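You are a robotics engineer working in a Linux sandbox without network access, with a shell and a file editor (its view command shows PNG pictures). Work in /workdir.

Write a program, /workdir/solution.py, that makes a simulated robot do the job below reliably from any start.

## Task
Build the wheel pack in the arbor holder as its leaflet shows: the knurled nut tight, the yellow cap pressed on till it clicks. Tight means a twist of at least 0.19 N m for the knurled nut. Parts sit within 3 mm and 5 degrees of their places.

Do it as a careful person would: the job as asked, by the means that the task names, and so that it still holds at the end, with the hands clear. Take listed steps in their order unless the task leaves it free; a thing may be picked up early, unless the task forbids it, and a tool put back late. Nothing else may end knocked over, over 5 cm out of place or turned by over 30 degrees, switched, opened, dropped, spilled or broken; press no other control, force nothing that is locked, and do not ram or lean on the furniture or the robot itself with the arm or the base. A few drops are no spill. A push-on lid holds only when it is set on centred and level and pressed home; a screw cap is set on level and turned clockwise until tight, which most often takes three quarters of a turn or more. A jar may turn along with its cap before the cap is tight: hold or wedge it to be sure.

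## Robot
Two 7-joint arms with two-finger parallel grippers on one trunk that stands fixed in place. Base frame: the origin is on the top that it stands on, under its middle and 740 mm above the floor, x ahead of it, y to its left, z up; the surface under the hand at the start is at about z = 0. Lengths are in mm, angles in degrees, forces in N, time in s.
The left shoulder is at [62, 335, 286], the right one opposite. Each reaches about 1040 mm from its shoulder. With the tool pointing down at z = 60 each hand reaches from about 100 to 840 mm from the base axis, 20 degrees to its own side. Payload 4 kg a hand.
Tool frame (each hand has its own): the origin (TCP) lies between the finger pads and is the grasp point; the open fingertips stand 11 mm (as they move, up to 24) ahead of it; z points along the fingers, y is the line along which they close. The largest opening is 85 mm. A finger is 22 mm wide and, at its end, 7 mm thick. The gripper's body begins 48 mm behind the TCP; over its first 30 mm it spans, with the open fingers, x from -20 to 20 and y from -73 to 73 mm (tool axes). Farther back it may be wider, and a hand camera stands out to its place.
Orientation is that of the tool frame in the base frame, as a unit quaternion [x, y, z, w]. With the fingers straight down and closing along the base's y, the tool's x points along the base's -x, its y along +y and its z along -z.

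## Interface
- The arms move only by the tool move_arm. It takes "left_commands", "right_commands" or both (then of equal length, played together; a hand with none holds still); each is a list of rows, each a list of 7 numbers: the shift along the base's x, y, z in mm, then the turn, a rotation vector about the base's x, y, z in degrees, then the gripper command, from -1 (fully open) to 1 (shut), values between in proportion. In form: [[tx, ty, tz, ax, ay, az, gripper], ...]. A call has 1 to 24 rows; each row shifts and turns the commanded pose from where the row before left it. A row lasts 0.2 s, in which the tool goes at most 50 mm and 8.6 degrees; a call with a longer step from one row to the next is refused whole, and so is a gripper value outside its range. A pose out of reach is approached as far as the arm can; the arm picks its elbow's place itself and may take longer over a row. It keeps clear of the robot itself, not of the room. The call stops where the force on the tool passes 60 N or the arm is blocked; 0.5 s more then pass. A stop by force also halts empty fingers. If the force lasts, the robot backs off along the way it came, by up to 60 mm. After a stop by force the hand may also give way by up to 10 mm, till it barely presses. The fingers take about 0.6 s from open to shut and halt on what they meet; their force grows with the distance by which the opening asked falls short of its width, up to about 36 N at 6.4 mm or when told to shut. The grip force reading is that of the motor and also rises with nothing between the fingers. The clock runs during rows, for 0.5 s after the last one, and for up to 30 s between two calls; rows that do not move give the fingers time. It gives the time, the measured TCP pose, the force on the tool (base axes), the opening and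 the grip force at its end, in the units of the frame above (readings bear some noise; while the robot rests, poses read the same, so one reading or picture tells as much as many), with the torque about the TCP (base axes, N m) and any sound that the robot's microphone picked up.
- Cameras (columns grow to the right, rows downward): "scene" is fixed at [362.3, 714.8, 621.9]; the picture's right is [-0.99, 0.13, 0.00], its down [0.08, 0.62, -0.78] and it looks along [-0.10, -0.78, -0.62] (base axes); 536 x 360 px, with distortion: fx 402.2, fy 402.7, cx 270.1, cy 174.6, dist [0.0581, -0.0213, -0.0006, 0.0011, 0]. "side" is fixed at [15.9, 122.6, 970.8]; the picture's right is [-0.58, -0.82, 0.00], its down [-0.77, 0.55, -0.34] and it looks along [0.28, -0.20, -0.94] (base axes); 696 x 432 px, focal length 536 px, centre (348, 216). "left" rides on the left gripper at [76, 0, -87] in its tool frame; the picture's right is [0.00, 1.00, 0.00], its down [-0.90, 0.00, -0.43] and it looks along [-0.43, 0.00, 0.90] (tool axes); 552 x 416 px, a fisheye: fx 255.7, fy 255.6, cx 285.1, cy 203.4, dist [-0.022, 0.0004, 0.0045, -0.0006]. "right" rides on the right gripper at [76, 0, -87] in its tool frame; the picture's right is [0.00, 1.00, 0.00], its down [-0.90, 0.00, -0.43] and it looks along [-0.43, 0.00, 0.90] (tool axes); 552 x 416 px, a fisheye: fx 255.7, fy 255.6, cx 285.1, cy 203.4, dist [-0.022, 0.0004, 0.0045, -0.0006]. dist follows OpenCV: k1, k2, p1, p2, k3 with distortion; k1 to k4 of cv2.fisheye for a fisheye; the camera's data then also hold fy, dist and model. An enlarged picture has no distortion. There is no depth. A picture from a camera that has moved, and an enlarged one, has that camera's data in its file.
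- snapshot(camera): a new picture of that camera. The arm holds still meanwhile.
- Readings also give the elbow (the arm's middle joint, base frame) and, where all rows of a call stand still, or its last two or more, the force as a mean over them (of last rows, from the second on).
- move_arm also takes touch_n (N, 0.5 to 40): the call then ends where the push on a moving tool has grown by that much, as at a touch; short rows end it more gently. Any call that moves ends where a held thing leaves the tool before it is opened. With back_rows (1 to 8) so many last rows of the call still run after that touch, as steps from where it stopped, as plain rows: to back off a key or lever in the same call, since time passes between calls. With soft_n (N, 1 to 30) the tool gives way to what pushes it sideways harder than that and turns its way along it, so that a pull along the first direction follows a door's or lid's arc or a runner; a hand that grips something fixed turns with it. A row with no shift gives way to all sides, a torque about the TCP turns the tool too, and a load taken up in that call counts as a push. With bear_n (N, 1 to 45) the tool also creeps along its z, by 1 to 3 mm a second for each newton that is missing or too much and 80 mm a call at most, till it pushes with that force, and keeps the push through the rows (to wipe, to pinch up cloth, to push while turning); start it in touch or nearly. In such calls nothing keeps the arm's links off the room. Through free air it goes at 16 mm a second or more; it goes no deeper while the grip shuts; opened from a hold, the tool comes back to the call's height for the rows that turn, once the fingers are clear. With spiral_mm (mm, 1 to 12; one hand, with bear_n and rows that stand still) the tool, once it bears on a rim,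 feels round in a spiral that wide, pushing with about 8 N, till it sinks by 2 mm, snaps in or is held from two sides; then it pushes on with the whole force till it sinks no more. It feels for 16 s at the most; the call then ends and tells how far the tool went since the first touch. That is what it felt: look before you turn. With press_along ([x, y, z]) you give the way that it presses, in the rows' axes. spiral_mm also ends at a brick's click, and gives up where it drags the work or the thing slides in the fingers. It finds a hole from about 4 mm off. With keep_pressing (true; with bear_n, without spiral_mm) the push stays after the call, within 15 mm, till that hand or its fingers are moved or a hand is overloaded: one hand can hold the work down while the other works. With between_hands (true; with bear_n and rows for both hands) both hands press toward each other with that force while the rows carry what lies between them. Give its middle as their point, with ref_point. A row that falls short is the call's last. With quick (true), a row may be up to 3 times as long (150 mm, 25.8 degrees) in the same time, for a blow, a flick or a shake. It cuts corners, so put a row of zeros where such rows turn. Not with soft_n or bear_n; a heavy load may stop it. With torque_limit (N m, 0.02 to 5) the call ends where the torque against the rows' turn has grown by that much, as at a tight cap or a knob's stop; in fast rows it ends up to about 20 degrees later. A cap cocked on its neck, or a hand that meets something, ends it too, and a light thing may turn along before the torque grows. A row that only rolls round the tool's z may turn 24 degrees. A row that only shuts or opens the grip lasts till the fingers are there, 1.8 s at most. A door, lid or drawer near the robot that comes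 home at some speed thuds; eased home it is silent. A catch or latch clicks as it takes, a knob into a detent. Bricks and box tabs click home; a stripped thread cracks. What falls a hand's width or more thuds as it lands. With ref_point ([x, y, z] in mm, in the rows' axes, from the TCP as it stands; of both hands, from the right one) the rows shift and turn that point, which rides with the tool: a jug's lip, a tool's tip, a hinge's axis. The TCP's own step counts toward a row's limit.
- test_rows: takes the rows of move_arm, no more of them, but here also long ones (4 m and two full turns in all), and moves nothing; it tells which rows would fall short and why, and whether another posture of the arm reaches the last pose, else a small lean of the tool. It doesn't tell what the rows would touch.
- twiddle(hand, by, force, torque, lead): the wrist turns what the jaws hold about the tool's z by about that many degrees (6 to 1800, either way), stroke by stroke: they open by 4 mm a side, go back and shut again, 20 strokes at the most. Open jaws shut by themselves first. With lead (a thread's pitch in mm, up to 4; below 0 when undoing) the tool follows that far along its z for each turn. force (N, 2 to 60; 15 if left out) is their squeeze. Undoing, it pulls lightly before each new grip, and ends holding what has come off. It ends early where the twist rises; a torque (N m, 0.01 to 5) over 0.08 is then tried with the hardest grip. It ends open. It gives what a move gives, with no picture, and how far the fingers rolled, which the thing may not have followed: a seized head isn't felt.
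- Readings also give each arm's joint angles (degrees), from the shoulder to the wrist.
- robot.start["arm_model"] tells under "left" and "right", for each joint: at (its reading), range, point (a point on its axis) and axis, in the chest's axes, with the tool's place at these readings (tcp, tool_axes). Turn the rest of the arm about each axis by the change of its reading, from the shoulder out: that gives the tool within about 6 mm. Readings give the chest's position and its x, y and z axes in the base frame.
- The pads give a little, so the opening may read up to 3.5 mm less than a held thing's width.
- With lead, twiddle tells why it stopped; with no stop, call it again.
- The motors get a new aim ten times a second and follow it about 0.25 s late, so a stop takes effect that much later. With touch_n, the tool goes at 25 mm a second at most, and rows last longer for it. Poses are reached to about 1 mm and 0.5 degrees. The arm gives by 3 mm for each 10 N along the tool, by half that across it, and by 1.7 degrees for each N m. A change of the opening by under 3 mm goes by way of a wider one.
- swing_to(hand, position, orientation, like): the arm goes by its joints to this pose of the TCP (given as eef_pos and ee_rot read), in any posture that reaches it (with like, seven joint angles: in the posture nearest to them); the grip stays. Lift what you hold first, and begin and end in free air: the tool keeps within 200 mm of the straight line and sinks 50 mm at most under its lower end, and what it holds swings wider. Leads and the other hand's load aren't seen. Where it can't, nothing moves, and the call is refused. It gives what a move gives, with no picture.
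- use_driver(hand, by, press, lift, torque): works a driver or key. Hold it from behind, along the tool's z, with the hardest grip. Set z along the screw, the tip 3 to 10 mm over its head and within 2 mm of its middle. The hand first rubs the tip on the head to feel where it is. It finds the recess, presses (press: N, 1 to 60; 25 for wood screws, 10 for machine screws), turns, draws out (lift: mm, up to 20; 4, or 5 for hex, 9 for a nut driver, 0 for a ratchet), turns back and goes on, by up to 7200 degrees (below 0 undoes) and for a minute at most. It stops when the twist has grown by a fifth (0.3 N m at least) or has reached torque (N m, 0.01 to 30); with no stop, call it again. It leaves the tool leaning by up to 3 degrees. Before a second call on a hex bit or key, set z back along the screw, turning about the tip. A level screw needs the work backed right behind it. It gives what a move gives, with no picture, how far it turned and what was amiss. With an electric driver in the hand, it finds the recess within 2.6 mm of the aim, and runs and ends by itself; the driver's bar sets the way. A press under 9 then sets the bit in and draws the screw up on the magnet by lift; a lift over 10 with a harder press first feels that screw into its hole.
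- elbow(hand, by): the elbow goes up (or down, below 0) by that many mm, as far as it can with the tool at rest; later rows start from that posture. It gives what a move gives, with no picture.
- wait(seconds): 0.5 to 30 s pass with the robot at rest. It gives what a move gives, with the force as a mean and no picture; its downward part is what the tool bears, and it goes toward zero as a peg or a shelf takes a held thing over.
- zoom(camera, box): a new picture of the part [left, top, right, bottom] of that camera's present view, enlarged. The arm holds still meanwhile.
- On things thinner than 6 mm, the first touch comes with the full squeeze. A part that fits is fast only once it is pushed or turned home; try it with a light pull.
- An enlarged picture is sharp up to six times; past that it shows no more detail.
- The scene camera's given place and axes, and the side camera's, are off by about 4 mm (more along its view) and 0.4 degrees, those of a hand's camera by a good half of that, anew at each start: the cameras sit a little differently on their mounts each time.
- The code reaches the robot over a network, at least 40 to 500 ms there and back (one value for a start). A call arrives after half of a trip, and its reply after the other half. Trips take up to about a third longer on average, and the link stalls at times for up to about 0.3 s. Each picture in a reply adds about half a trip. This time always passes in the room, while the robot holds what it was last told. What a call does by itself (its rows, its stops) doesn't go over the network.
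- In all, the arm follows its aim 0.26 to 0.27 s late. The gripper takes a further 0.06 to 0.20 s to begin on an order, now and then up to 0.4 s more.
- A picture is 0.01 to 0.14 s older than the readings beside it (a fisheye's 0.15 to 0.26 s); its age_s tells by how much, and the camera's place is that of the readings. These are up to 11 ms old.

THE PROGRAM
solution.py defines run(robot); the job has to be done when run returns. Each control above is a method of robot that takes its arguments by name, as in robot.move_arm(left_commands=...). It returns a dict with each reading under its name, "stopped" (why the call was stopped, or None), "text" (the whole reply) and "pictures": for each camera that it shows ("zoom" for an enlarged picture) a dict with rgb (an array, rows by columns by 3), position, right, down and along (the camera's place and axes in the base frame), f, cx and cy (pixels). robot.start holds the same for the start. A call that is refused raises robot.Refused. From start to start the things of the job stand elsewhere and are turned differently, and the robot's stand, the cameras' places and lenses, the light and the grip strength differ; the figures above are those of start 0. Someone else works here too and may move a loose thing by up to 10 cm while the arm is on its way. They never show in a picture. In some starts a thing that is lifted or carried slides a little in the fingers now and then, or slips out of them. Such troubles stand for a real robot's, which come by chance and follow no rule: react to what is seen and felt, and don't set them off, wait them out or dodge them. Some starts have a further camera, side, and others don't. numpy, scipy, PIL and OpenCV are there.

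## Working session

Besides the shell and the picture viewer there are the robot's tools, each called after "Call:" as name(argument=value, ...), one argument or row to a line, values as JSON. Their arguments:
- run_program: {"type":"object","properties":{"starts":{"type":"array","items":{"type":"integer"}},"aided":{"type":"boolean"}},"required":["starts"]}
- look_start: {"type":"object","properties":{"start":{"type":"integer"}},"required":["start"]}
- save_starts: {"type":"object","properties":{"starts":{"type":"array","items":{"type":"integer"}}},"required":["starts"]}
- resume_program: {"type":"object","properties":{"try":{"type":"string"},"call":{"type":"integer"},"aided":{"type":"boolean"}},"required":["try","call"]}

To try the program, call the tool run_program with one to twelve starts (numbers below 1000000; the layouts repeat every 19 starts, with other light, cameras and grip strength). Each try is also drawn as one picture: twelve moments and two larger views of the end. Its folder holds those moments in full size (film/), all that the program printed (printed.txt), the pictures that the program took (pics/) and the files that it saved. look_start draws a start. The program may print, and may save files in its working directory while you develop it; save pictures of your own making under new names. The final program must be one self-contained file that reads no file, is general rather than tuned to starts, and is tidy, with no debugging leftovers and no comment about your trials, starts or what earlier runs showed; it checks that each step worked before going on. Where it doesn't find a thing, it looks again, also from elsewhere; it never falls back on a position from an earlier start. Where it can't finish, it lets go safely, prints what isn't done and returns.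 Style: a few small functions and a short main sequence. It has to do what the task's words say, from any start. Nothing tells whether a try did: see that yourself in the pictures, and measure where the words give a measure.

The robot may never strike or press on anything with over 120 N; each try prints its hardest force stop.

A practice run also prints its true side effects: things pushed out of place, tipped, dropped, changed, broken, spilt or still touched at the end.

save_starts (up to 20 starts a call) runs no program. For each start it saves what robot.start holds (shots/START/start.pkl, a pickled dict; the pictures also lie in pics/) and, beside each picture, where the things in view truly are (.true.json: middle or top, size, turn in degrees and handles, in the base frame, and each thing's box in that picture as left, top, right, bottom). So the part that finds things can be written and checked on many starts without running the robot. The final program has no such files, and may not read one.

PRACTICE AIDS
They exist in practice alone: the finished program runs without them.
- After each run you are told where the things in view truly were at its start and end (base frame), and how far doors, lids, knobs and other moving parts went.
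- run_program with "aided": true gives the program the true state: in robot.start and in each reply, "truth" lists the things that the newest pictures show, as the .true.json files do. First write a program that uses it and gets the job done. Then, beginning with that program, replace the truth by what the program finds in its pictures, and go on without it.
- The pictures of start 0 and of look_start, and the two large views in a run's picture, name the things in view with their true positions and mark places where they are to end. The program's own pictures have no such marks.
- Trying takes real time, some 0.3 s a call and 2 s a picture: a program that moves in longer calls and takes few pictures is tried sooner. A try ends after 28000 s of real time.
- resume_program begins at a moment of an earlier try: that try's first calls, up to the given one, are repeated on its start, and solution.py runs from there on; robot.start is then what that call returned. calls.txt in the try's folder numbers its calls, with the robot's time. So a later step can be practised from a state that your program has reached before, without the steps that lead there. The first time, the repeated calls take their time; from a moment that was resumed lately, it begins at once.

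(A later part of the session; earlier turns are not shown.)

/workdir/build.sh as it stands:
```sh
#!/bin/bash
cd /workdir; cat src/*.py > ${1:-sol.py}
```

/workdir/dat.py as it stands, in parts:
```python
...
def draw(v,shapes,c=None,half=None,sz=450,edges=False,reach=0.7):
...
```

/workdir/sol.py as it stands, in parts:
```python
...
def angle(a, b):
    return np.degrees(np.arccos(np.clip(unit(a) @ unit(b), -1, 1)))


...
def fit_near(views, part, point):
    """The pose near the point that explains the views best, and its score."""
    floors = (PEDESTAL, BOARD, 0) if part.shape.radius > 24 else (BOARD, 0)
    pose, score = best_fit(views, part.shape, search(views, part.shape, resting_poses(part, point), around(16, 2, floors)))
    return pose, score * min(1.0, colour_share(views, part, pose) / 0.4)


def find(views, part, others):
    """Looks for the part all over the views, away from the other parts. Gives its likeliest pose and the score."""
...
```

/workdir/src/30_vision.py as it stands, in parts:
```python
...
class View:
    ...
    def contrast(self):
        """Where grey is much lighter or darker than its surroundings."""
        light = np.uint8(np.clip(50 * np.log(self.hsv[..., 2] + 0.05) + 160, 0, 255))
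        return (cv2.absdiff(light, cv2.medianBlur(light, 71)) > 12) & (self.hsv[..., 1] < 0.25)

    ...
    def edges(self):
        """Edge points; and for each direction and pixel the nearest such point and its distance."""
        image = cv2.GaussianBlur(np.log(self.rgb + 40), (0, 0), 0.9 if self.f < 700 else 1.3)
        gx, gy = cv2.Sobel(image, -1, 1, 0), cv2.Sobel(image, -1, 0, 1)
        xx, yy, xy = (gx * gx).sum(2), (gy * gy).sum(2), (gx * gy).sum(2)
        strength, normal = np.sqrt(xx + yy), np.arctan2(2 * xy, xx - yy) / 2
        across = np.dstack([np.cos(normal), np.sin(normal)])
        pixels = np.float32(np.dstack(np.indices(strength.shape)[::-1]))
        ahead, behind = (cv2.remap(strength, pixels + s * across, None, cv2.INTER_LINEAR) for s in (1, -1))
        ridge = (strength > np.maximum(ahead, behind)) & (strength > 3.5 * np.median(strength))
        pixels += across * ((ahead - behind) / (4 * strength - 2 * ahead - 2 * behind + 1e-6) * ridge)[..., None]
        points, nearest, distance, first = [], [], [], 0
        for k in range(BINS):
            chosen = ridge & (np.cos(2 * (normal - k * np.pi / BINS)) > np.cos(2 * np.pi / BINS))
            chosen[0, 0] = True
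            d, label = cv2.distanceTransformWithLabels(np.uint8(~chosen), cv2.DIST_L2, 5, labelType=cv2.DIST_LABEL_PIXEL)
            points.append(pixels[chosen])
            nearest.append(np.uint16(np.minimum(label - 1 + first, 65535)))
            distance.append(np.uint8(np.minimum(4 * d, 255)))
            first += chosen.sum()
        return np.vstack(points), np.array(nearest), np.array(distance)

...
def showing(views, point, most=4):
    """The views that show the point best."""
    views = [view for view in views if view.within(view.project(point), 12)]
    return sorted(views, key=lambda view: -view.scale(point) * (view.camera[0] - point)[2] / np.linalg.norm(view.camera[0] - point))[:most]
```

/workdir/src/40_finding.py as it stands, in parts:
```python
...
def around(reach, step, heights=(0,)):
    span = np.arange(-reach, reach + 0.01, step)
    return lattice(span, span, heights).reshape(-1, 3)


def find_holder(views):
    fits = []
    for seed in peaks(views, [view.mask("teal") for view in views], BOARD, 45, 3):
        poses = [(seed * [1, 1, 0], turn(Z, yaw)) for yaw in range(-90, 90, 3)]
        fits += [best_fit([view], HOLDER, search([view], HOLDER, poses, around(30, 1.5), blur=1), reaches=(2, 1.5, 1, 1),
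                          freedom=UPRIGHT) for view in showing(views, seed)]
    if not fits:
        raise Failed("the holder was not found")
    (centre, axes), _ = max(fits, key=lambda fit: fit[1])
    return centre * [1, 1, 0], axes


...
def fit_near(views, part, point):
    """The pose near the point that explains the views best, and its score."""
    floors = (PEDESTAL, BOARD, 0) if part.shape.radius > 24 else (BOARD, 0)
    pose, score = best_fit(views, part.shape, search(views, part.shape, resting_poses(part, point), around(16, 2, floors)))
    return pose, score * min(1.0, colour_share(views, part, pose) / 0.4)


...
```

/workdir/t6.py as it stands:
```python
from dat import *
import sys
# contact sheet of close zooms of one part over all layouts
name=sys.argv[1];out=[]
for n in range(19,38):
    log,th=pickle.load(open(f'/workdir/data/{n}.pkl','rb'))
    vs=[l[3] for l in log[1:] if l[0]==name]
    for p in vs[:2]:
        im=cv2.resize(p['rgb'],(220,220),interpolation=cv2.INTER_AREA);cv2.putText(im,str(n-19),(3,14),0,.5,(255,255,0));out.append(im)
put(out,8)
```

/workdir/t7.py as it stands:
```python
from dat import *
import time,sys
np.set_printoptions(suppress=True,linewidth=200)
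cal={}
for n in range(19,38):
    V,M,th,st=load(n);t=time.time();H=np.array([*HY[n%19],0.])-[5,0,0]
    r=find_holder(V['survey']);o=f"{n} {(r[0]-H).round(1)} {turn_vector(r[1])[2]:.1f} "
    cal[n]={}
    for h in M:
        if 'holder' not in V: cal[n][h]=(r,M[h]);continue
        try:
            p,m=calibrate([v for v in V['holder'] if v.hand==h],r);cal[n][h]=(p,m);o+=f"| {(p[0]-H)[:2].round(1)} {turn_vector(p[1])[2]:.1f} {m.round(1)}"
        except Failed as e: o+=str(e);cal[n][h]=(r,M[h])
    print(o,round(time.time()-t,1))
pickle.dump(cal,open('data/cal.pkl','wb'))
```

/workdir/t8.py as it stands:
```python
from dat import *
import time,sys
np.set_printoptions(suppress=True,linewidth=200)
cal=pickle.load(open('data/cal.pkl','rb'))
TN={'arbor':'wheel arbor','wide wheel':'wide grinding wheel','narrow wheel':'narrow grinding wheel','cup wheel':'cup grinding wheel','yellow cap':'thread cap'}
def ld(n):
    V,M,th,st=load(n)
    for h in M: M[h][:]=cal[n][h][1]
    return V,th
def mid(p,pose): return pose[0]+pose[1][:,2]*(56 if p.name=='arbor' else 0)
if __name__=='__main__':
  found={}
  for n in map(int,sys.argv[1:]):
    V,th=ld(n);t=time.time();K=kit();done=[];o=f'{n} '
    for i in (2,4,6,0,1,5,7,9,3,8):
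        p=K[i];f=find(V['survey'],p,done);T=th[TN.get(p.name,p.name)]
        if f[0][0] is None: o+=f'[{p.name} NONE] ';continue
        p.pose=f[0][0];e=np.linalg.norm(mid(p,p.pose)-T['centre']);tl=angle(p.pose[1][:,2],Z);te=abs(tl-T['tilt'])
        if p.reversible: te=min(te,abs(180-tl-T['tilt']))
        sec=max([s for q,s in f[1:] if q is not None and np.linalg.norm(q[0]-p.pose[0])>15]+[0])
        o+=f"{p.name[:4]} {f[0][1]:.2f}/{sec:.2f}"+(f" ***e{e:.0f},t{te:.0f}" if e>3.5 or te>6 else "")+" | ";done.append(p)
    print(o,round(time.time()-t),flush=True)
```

View /tmp/a.png

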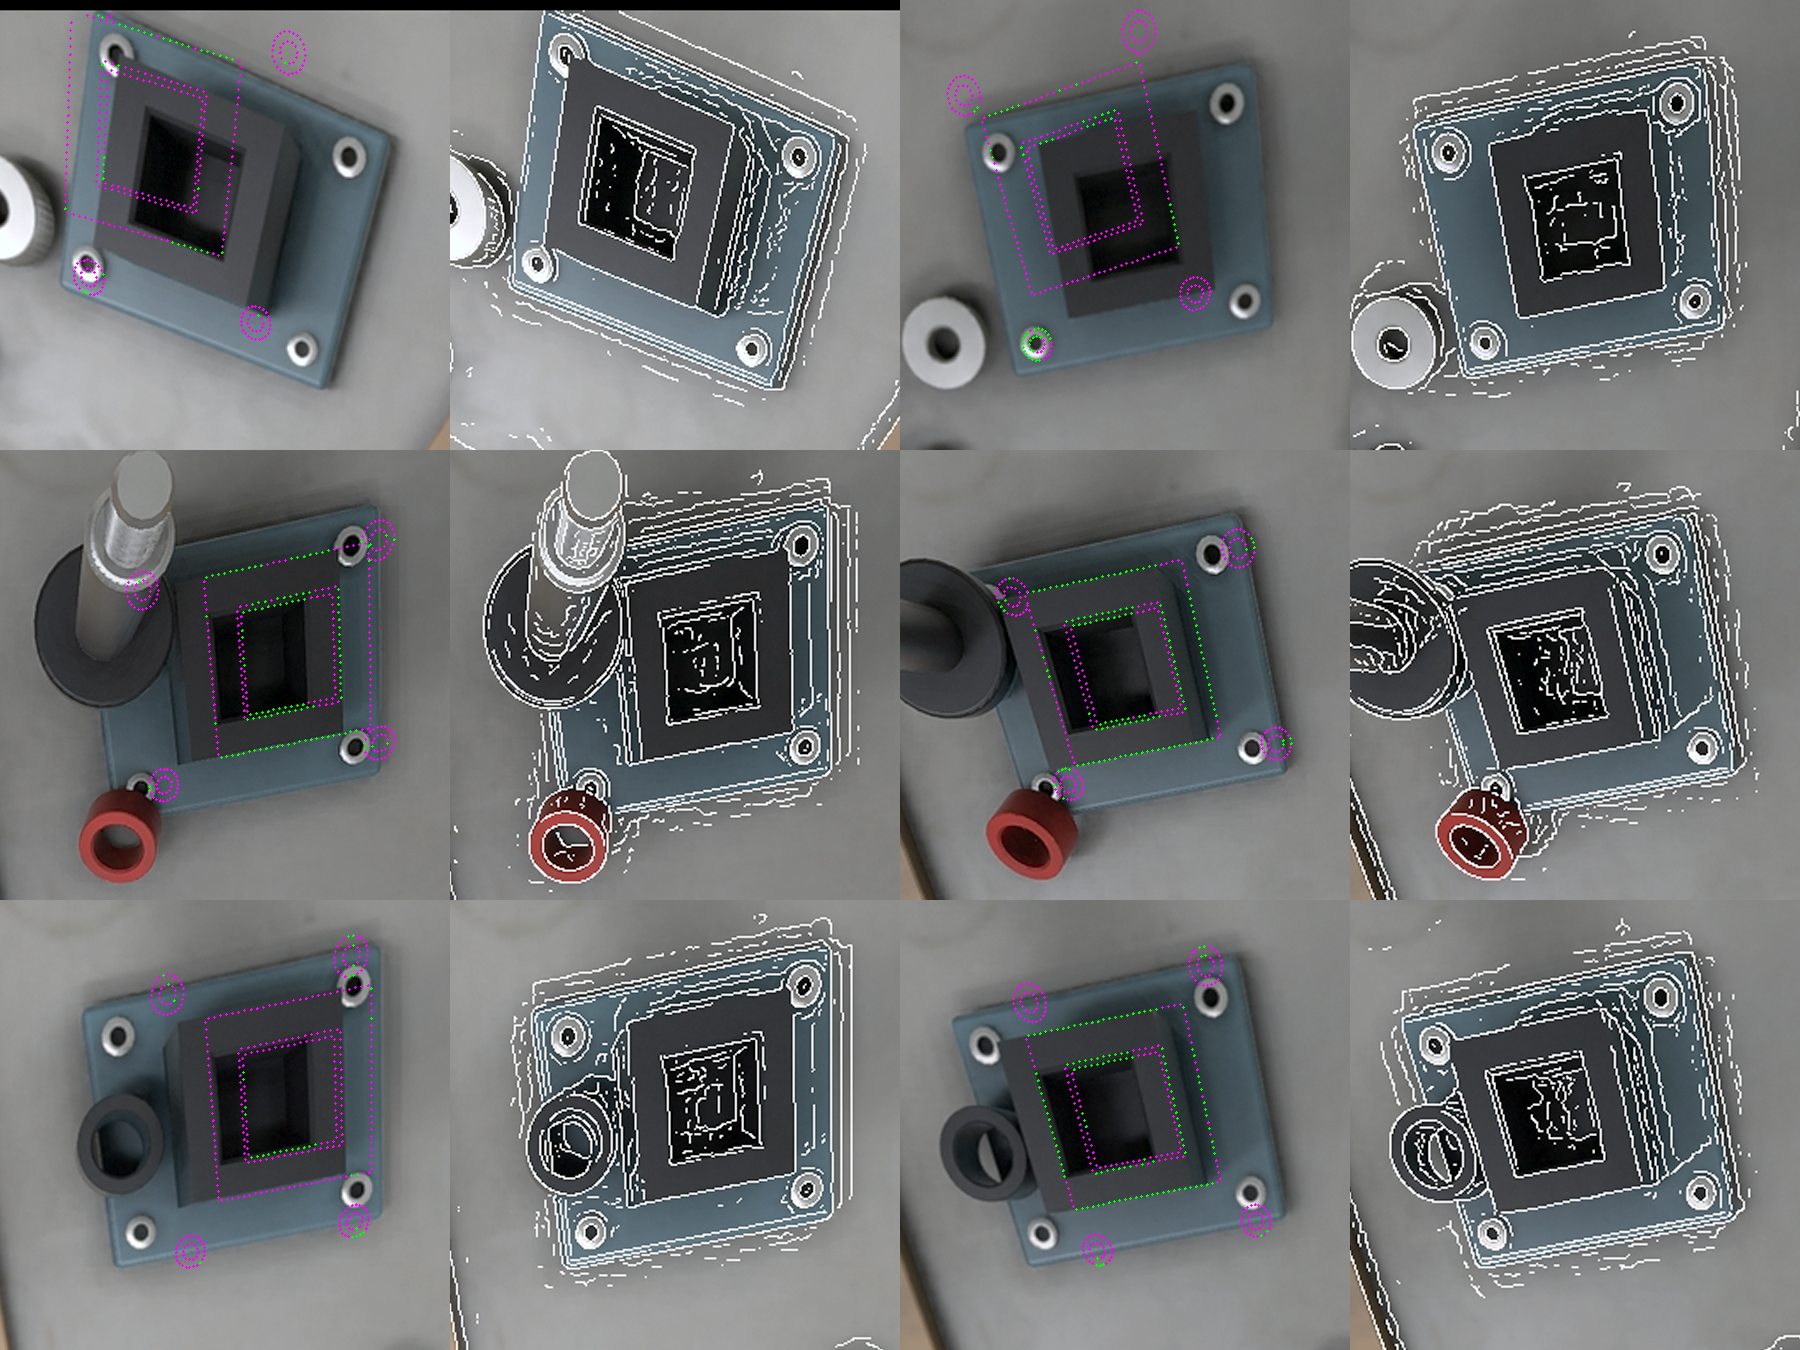

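```bash
cd /workdir; python3 - <<'E'
s=open('/workdir/src/40_finding.py').read()
s=s.replace("BOARD, 45, 3):","BOARD, 75, 3):").replace("around(30, 1.5), blur=1)","around(39, 1.5), blur=1)")
open('/workdir/src/40_finding.py','w').write(s)
s=open('/workdir/src/30_vision.py').read()
s=s.replace('''        ridge = (strength > np.maximum(ahead, behind)) & (strength > 3.5 * np.median(strength))
''','''        least = np.maximum(4 * np.median(strength), 0.14 * cv2.dilate(strength, np.ones((21, 21))))
        ridge = strength > np.maximum(np.maximum(ahead, behind), least)
''')
open('/workdir/src/30_vision.py','w').write(s)
E
./build.sh; python3 t7.py | cut -c1-130; cat > t10.py <<'E'
from t8 import *
out=[]
for n in (19,21,23,28):
    V,th=ld(n);c=np.array(th['cup grinding wheel']['centre'])
    for v in showing(V['survey'],c)[:3]:
        out.append(draw(v,[(CUP,(c,np.eye(3)))] if n>21 else [],c,50))
put(out,4)
E
python3 t10.py
```

```text
19 [-2.9  1.9  0. ] 0.1 | [0.3 1.4] -0.0 [-0.6 -2.8 -3.2  0.1  0.  -0. ]| [-0.5  0.7] 0.0 [ 1.  -2.3  2.1  0.  -0.   0.1] 1.8
20 [-0.9 -2.5  0. ] -0.0  0.9
21 [-0.4  1.1 -0. ] 0.1 | [0.7 1.2] -0.0 [-0.5  0.2 -0.5  0.  -0.1  0.1]| [0.1 0.3] 0.1 [ 0.6  1.  -1.9 -0.1  0.  -0. ] 1.4
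22 [-1.   2.4  0. ] 0.2 | [ 0.6 -0.4] -0.1 [ 0.1 -1.2  2.   0.   0.   0. ]| [0.2 0.3] 0.1 [ 1.8 -0.6  1.6 -0.  -0.   0.1] 1.6
23 [-2.7 -2.6 -0. ] 0.2 | [-0.3 -0.8] 0.1 [ 0.1 -2.  -3.3  0.1  0.1 -0.2]| [ 0.9 -0.3] -0.1 [-0.7 -1.6 -4.4  0.1 -0.1  0.3] 1.4
24 [-4.2 -3.1 -0. ] -0.2  0.8
25 [-0.9  1.3  0. ] 0.0 | [-1.1  0.4] 0.1 [ 0.3  0.2 -0.8 -0.   0.1 -0.1]| [-0.7 -0.4] 0.1 [ 1.4  0.3  0.1 -0.   0.1 -0.1] 1.5
26 [ 1.2 -0.5  0. ] 0.2 | [-1.1  0.5] 0.0 [-0.5  0.2 -3.1 -0.  -0.   0.1]| [-0.2 -0.2] -0.0 [-0.7 -0.1  3.4 -0.1 -0.1  0.3] 1.4
27 [-1.8 -0.4 -0. ] 0.2 | [ 0.3 -1.8] 0.0 [-0.7 -1.1 -1.5  0.  -0.   0.1]| [ 0.7 -0.6] 0.0 [ 0.2 -2.6  3.7 -0.  -0.1  0.1] 1.5
28 [ 1.4 -1.3  0. ] 0.1 | [-0.7 -0.4] 0.0 [-0.3 -0.5 -2.7 -0.   0.  -0. ]| [ 0.6 -0.3] -0.1 [-0.8  0.   1.7 -0.  -0.1  0.1] 1.4
29 [ 0.3 -0.8 -0. ] 0.1 | [-1.  -0.1] 0.1 [ 0.8  0.9 -2.6  0.   0.1 -0.2]| [-0.  -0.7] 0.0 [-0.   0.6 -0.7  0.   0.  -0. ] 1.6
30 [ 0.4 -1.2 -0. ] -0.0 | [-1.3 -0.7] 0.1 [ 0.  -2.  -0.1  0.   0.1 -0.2]| [-0.3 -1.3] -0.0 [ 0.   1.  -1.2 -0.1  0.  -0. ] 1.4
31 [-0.5 -1.  -0. ] 0.0 | [-1.5  0.6] -0.1 [ 0.1 -0.5  3.4 -0.1 -0.   0.1]| [-1.4 -0.6] -0.0 [-0.7  0.6 -0.9 -0.  -0.   0. ] 1.4
32 [0.9 2.5 0. ] 0.1 | [-0.1 -0. ] -0.1 [ 2.3 -0.6  2.1  0.   0.   0.1]| [0. 1.] 0.1 [ 0.   0.3 -3.   0.   0.  -0.1] 1.5
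33 [ 2.7 -3.3 -0. ] -0.1 | [-0.5 -1.2] 0.1 [-1.1  4.1 -1.2 -0.1  0.  -0.2]| [ 0.2 -0.8] 0.1 [ 0.3  2.2 -2.  -0.1  0.1 -0.2] 1.5
34 [-2.   0.1 -0. ] 0.2 | [-1.1  0.3] -0.0 [-0.2  0.9 -5.1 -0.1 -0.1  0.1]| [-0.4 -0.5] -0.0 [ 0.3  0.1  2.9 -0.  -0.1  0.2] 1.4
35 [-0.7 -0.4 -0. ] 0.1 | [-1.4 -0.4] 0.2 [ 0.2  1.7 -4.  -0.1  0.  -0. ]| [-0.1 -0.7] -0.0 [-0.8 -0.4  4.  -0.  -0.  -0. ] 1.3
36 [ 0.2 -2.3  0. ] 0.1 | [-0.   0.9] 0.2 [-4.   1.   1.6  0.  -0.  -0.1]| [-0.5 -0. ] 0.1 [-1.8  0.   1.3 -0.  -0.1  0.1] 1.5
37 [-1.1  1.2 -0. ] -0.1 | [-1.1  0.8] 0.2 [ 0.   1.3 -2.4 -0.1  0.1 -0.2]| [-0.9 -0.2] 0.2 [ 0.3  0.5  1.6 -0.   0.1 -0.1] 1.4
```

View /tmp/a.png

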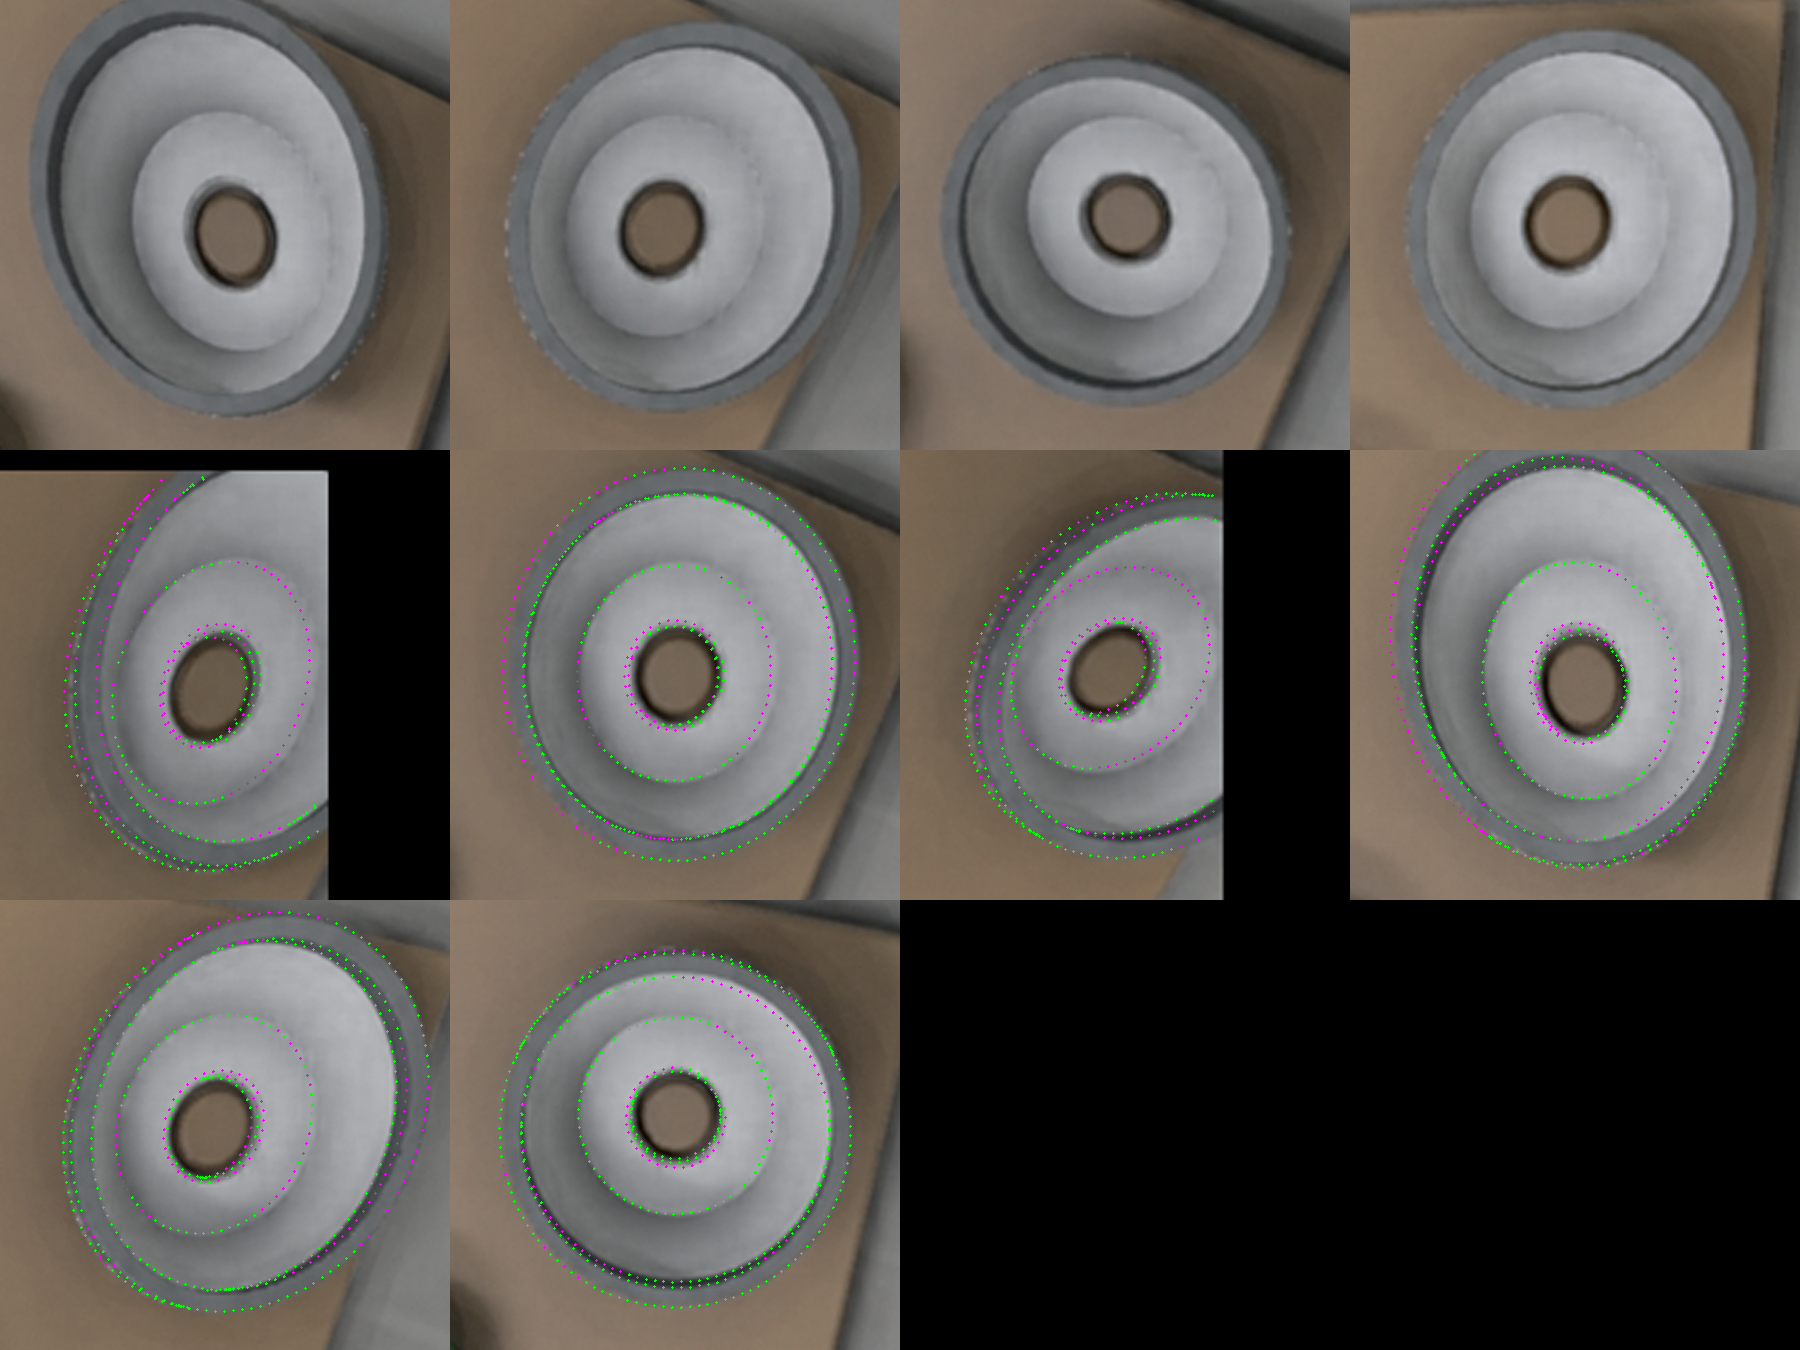

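```bash
cd /workdir; python3 - <<'E'
s=open('/workdir/src/40_finding.py').read()
s=s.replace("around(16, 2, floors)))","around(max(16, 0.8 * part.shape.radius), 2, floors)))")
open('/workdir/src/40_finding.py','w').write(s)
s=open('/workdir/src/30_vision.py').read()
s=s.replace("cv2.medianBlur(light, 71)) > 12","cv2.medianBlur(light, 161)) > 11")
open('/workdir/src/30_vision.py','w').write(s)
E
./build.sh; (python3 t8.py 19 21 22 23 25 26 27 28 > /tmp/o1 2>&1 &  python3 t8.py 29 30 31 32 33 34 35 36 37 >/tmp/o2 2>&1; wait); cat /tmp/o1 /tmp/o2; python3 t6.py "thread cap"
```

```text
19 wide 0.79/0.00 | narr 0.71/0.00 | cup  0.64/0.56 | arbo 0.57/0.31 | blue 0.68/0.23 | red  0.72/0.00 | bras 0.74/0.28 | yell 0.62/0.22 ***e1,t6 | blac 0.73/0.48 | knur 0.58/0.41 |  24
21 wide 0.79/0.00 | narr 0.73/0.00 | cup  0.41/0.40 ***e155,t104 | arbo 0.66/0.27 | blue 0.66/0.26 | red  0.64/0.00 | bras 0.50/0.24 | yell 0.66/0.18 | blac 0.52/0.35 | knur 0.71/0.54 |  20
22 wide 0.82/0.00 | narr 0.72/0.00 | cup  0.65/0.43 | arbo 0.67/0.25 | blue 0.71/0.24 | red  0.80/0.00 | bras 0.63/0.28 | yell 0.68/0.23 ***e3,t7 | blac 0.73/0.44 | knur 0.71/0.51 |  20
23 wide 0.76/0.00 | narr 0.63/0.00 | cup  0.72/0.46 | arbo 0.65/0.28 | blue 0.60/0.25 | red  0.70/0.00 | bras 0.71/0.30 | yell 0.55/0.22 | blac 0.57/0.49 | knur 0.63/0.55 |  22
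25 wide 0.75/0.01 | narr 0.74/0.00 | cup  0.44/0.41 ***e6,t2 | arbo 0.55/0.26 | blue 0.70/0.27 | red  0.67/0.00 | bras 0.72/0.25 | yell 0.65/0.15 ***e3,t12 | blac 0.70/0.44 | knur 0.69/0.44 |  20
26 wide 0.80/0.00 | narr 0.61/0.00 | cup  0.64/0.45 | arbo 0.59/0.22 | blue 0.58/0.27 | red  0.64/0.00 | bras 0.52/0.31 | yell 0.47/0.19 | blac 0.72/0.49 | knur 0.61/0.42 |  20
27 wide 0.71/0.00 | narr 0.66/0.00 | cup  0.65/0.42 | arbo 0.63/0.26 | blue 0.70/0.26 | red  0.70/0.00 | bras 0.54/0.20 ***e3,t10 | yell 0.61/0.16 | blac 0.68/0.48 | knur 0.62/0.38 |  24
28 wide 0.76/0.00 | narr 0.65/0.00 | cup  0.65/0.46 | arbo 0.61/0.28 | blue 0.47/0.27 | red  0.58/0.00 | bras 0.73/0.38 | yell 0.46/0.19 | blac 0.60/0.52 | knur 0.73/0.52 |  22
29 wide 0.68/0.00 | narr 0.62/0.00 | cup  0.49/0.45 | arbo 0.63/0.28 | blue 0.62/0.25 | red  0.54/0.00 | bras 0.56/0.16 | yell 0.55/0.22 | blac 0.63/0.33 | knur 0.64/0.39 |  21
30 wide 0.80/0.00 | narr 0.78/0.00 | cup  0.67/0.49 | arbo 0.58/0.25 | blue 0.67/0.25 | red  0.63/0.00 | bras 0.67/0.27 | yell 0.53/0.20 | blac 0.71/0.35 | knur 0.62/0.45 |  20
31 wide 0.78/0.00 | narr 0.70/0.00 | cup  0.66/0.38 | arbo 0.65/0.27 | blue 0.53/0.24 | red  0.55/0.00 | bras 0.73/0.36 | yell 0.53/0.20 ***e1,t12 | blac 0.51/0.38 | knur 0.42/0.39 ***e115,t87 |  19
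32 wide 0.75/0.00 | narr 0.75/0.00 | cup  0.67/0.38 | arbo 0.65/0.24 | blue 0.66/0.24 | red  0.74/0.00 | bras 0.68/0.29 | yell 0.48/0.20 | blac 0.65/0.50 | knur 0.59/0.46 ***e2,t8 |  21
33 wide 0.83/0.00 | narr 0.77/0.00 | cup  0.70/0.46 | arbo 0.66/0.32 | blue 0.67/0.21 | red  0.72/0.00 | bras 0.63/0.30 | yell 0.59/0.22 | blac 0.59/0.52 | knur 0.68/0.45 |  23
34 wide 0.76/0.00 | narr 0.74/0.00 | cup  0.67/0.53 | arbo 0.67/0.28 | blue 0.68/0.24 | red  0.66/0.00 | bras 0.64/0.35 | yell 0.66/0.23 | blac 0.66/0.44 | knur 0.71/0.45 |  22
35 wide 0.79/0.00 | narr 0.75/0.00 | cup  0.67/0.40 | arbo 0.70/0.29 | blue 0.66/0.27 | red  0.69/0.00 | bras 0.63/0.24 | yell 0.55/0.21 | blac 0.60/0.35 | knur 0.56/0.40 |  21
36 wide 0.80/0.00 | narr 0.54/0.00 | cup  0.66/0.49 | arbo 0.56/0.24 | blue 0.68/0.25 | red  0.72/0.00 | bras 0.69/0.22 | yell 0.56/0.17 | blac 0.53/0.50 | knur 0.54/0.43 |  23
37 wide 0.75/0.05 | narr 0.68/0.00 | cup  0.46/0.44 ***e113,t76 | arbo 0.63/0.25 | blue 0.62/0.24 | red  0.60/0.00 | bras 0.66/0.25 | yell 0.57/0.20 | blac 0.62/0.42 | knur 0.58/0.46 |  23
```

View /tmp/a.png

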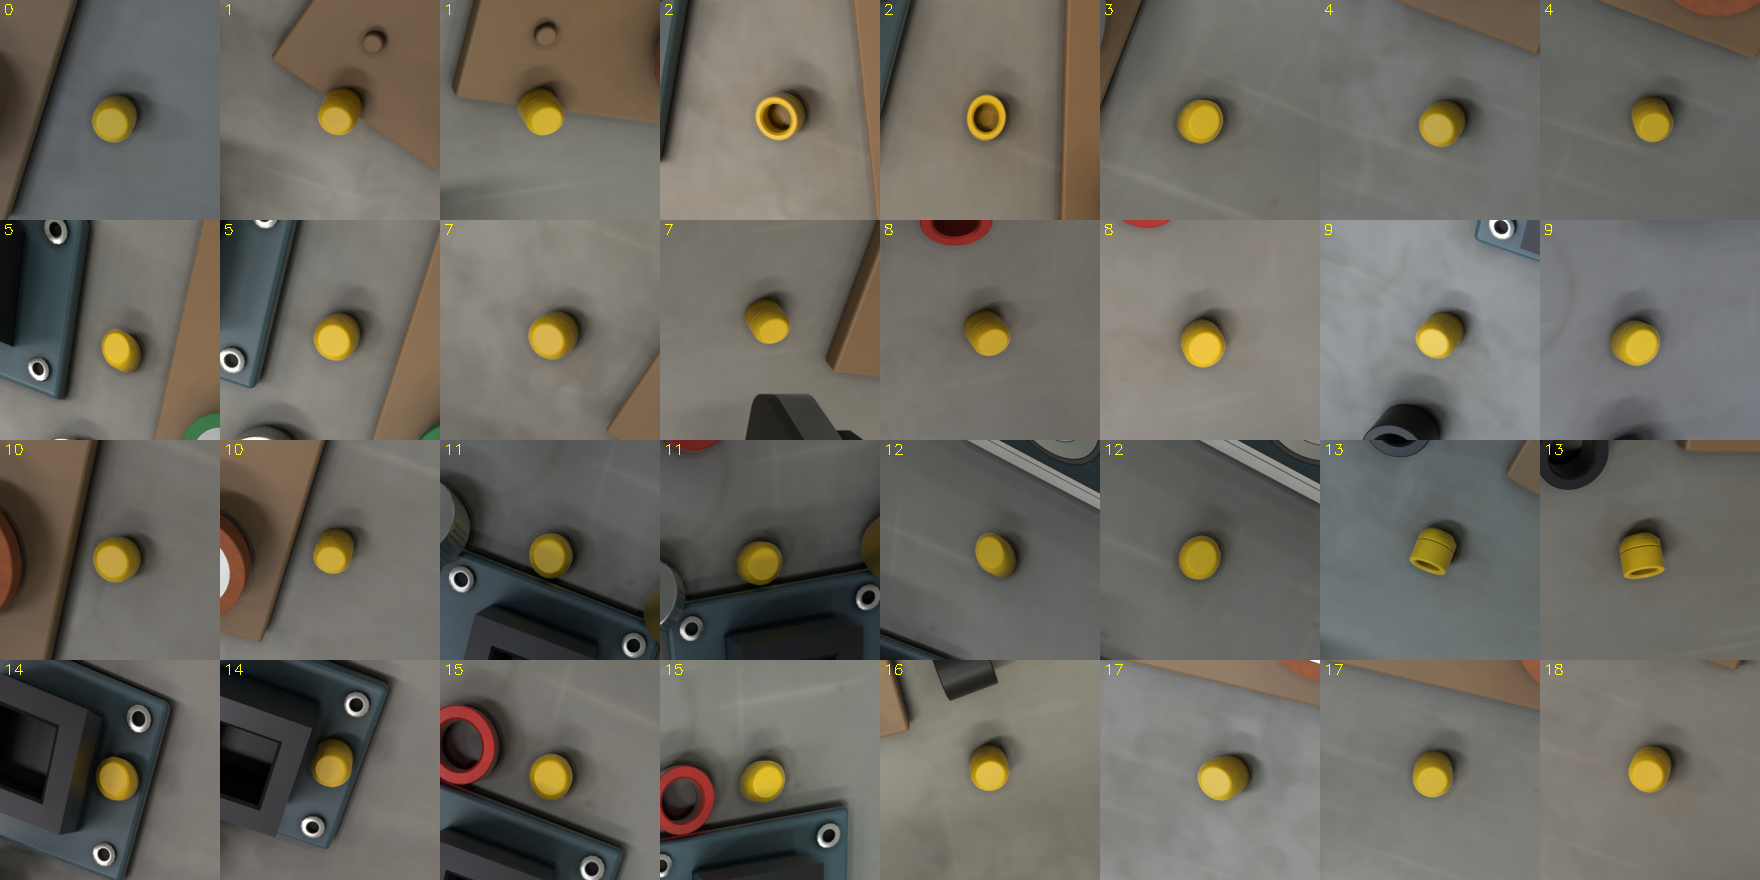

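```bash
cd /workdir; cat > t10.py <<'E'
from t8 import *
out=[]
for n in (32,21):
    V,th=ld(n);K=kit();c=np.array(th['thread cap']['centre'])
    pose,s=fit_near(V['thread cap'],K[9],c);print(pose[0]-c,s,angle(pose[1][:,2],Z))
    for v in V['thread cap'][:2]:
        out.append(draw(v,[(CAP,pose)],c,16))
for n,i in ((36,3),(23,8),(28,8),(28,3),(33,3),(21,6),(31,8),(37,6)):
    V,th=ld(n);K=kit();p=K[i];c=np.array(th[TN.get(p.name,p.name)]['centre'])
    f=[q for q in find(V['survey'],p,[])[:-1] if np.linalg.norm(q[0][0]-c)>15 and all(np.linalg.norm(q[0][0][:2]-t['centre'][:2])>20 for t in th.values() if 'board' not in t['name'])][0]
    v=showing(V['survey'],f[0][0])[0];out.append(draw(v,[(p.shape,f[0])],f[0][0],60));print(n,p.name,f[0][0].round(),f[1])
put(out,4)
E
python3 t10.py
```

```text
[1.23682637 0.89371904 2.77814717] 0.6451136739813104 130.0232705885343
[ 0.46926025  0.51705827 -0.21635307] 0.5986415640403986 176.92412956612847
36 black spacer [519. 268.   8.] 0.49676395330433865
23 knurled nut [ 522. -133.   41.] 0.5516918596398442Traceback (most recent call last):
  File "/workdir/t10.py", line 10, in <module>
    f=[q for q in find(V['survey'],p,[])[:-1] if np.linalg.norm(q[0][0]-c)>15 and all(np.linalg.norm(q[0][0][:2]-t['centre'][:2])>20 for t in th.values() if 'board' not in t['name'])][0]
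                                                                ~~~~^^^
TypeError: 'NoneType' object is not subscriptable
```

View /tmp/a.png

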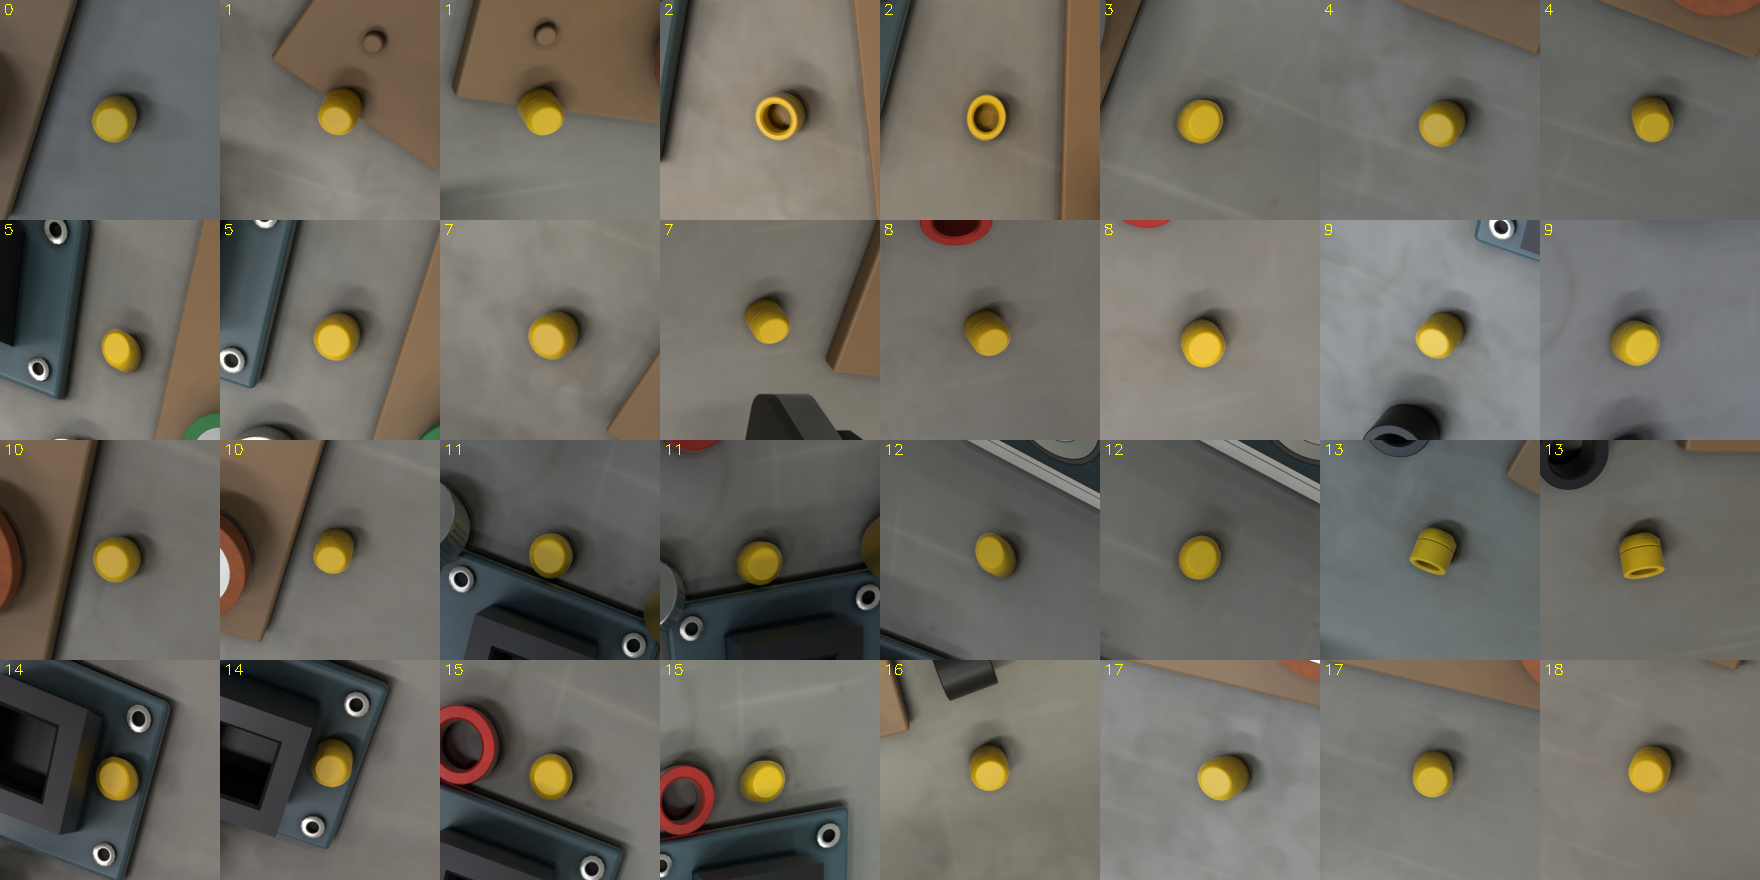

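```bash
cd /workdir; sed -i 's/\[:-1\] if np.linalg/ if q[0] is not None and np.linalg/; s/draw(v,\[(CAP,pose)\],c,16))/draw(v,[(CAP,pose)],c,16))/' t10.py; python3 t10.py
```

```text
[1.23682637 0.89371904 2.77814717] 0.6451136739813104 130.0232705885343
[ 0.46926025  0.51705827 -0.21635307] 0.5986415640403986 176.92412956612847
36 black spacer [519. 268.   8.] 0.49676395330433865
23 knurled nut [ 522. -133.   41.] 0.5516918596398442
28 knurled nut [ 535. -109.   -2.] 0.5150049771407614
28 black spacer [549. -77.  18.] 0.5178304591991957
33 black spacer [ 501. -156.    9.] 0.517819851328482
21 cup wheel [ 535. -111.   56.] 0.4121753893299327
31 knurled nut [478. 375.  18.] 0.4228496953358852
37 cup wheel [ 515. -139.   47.] 0.45996739340834025
```

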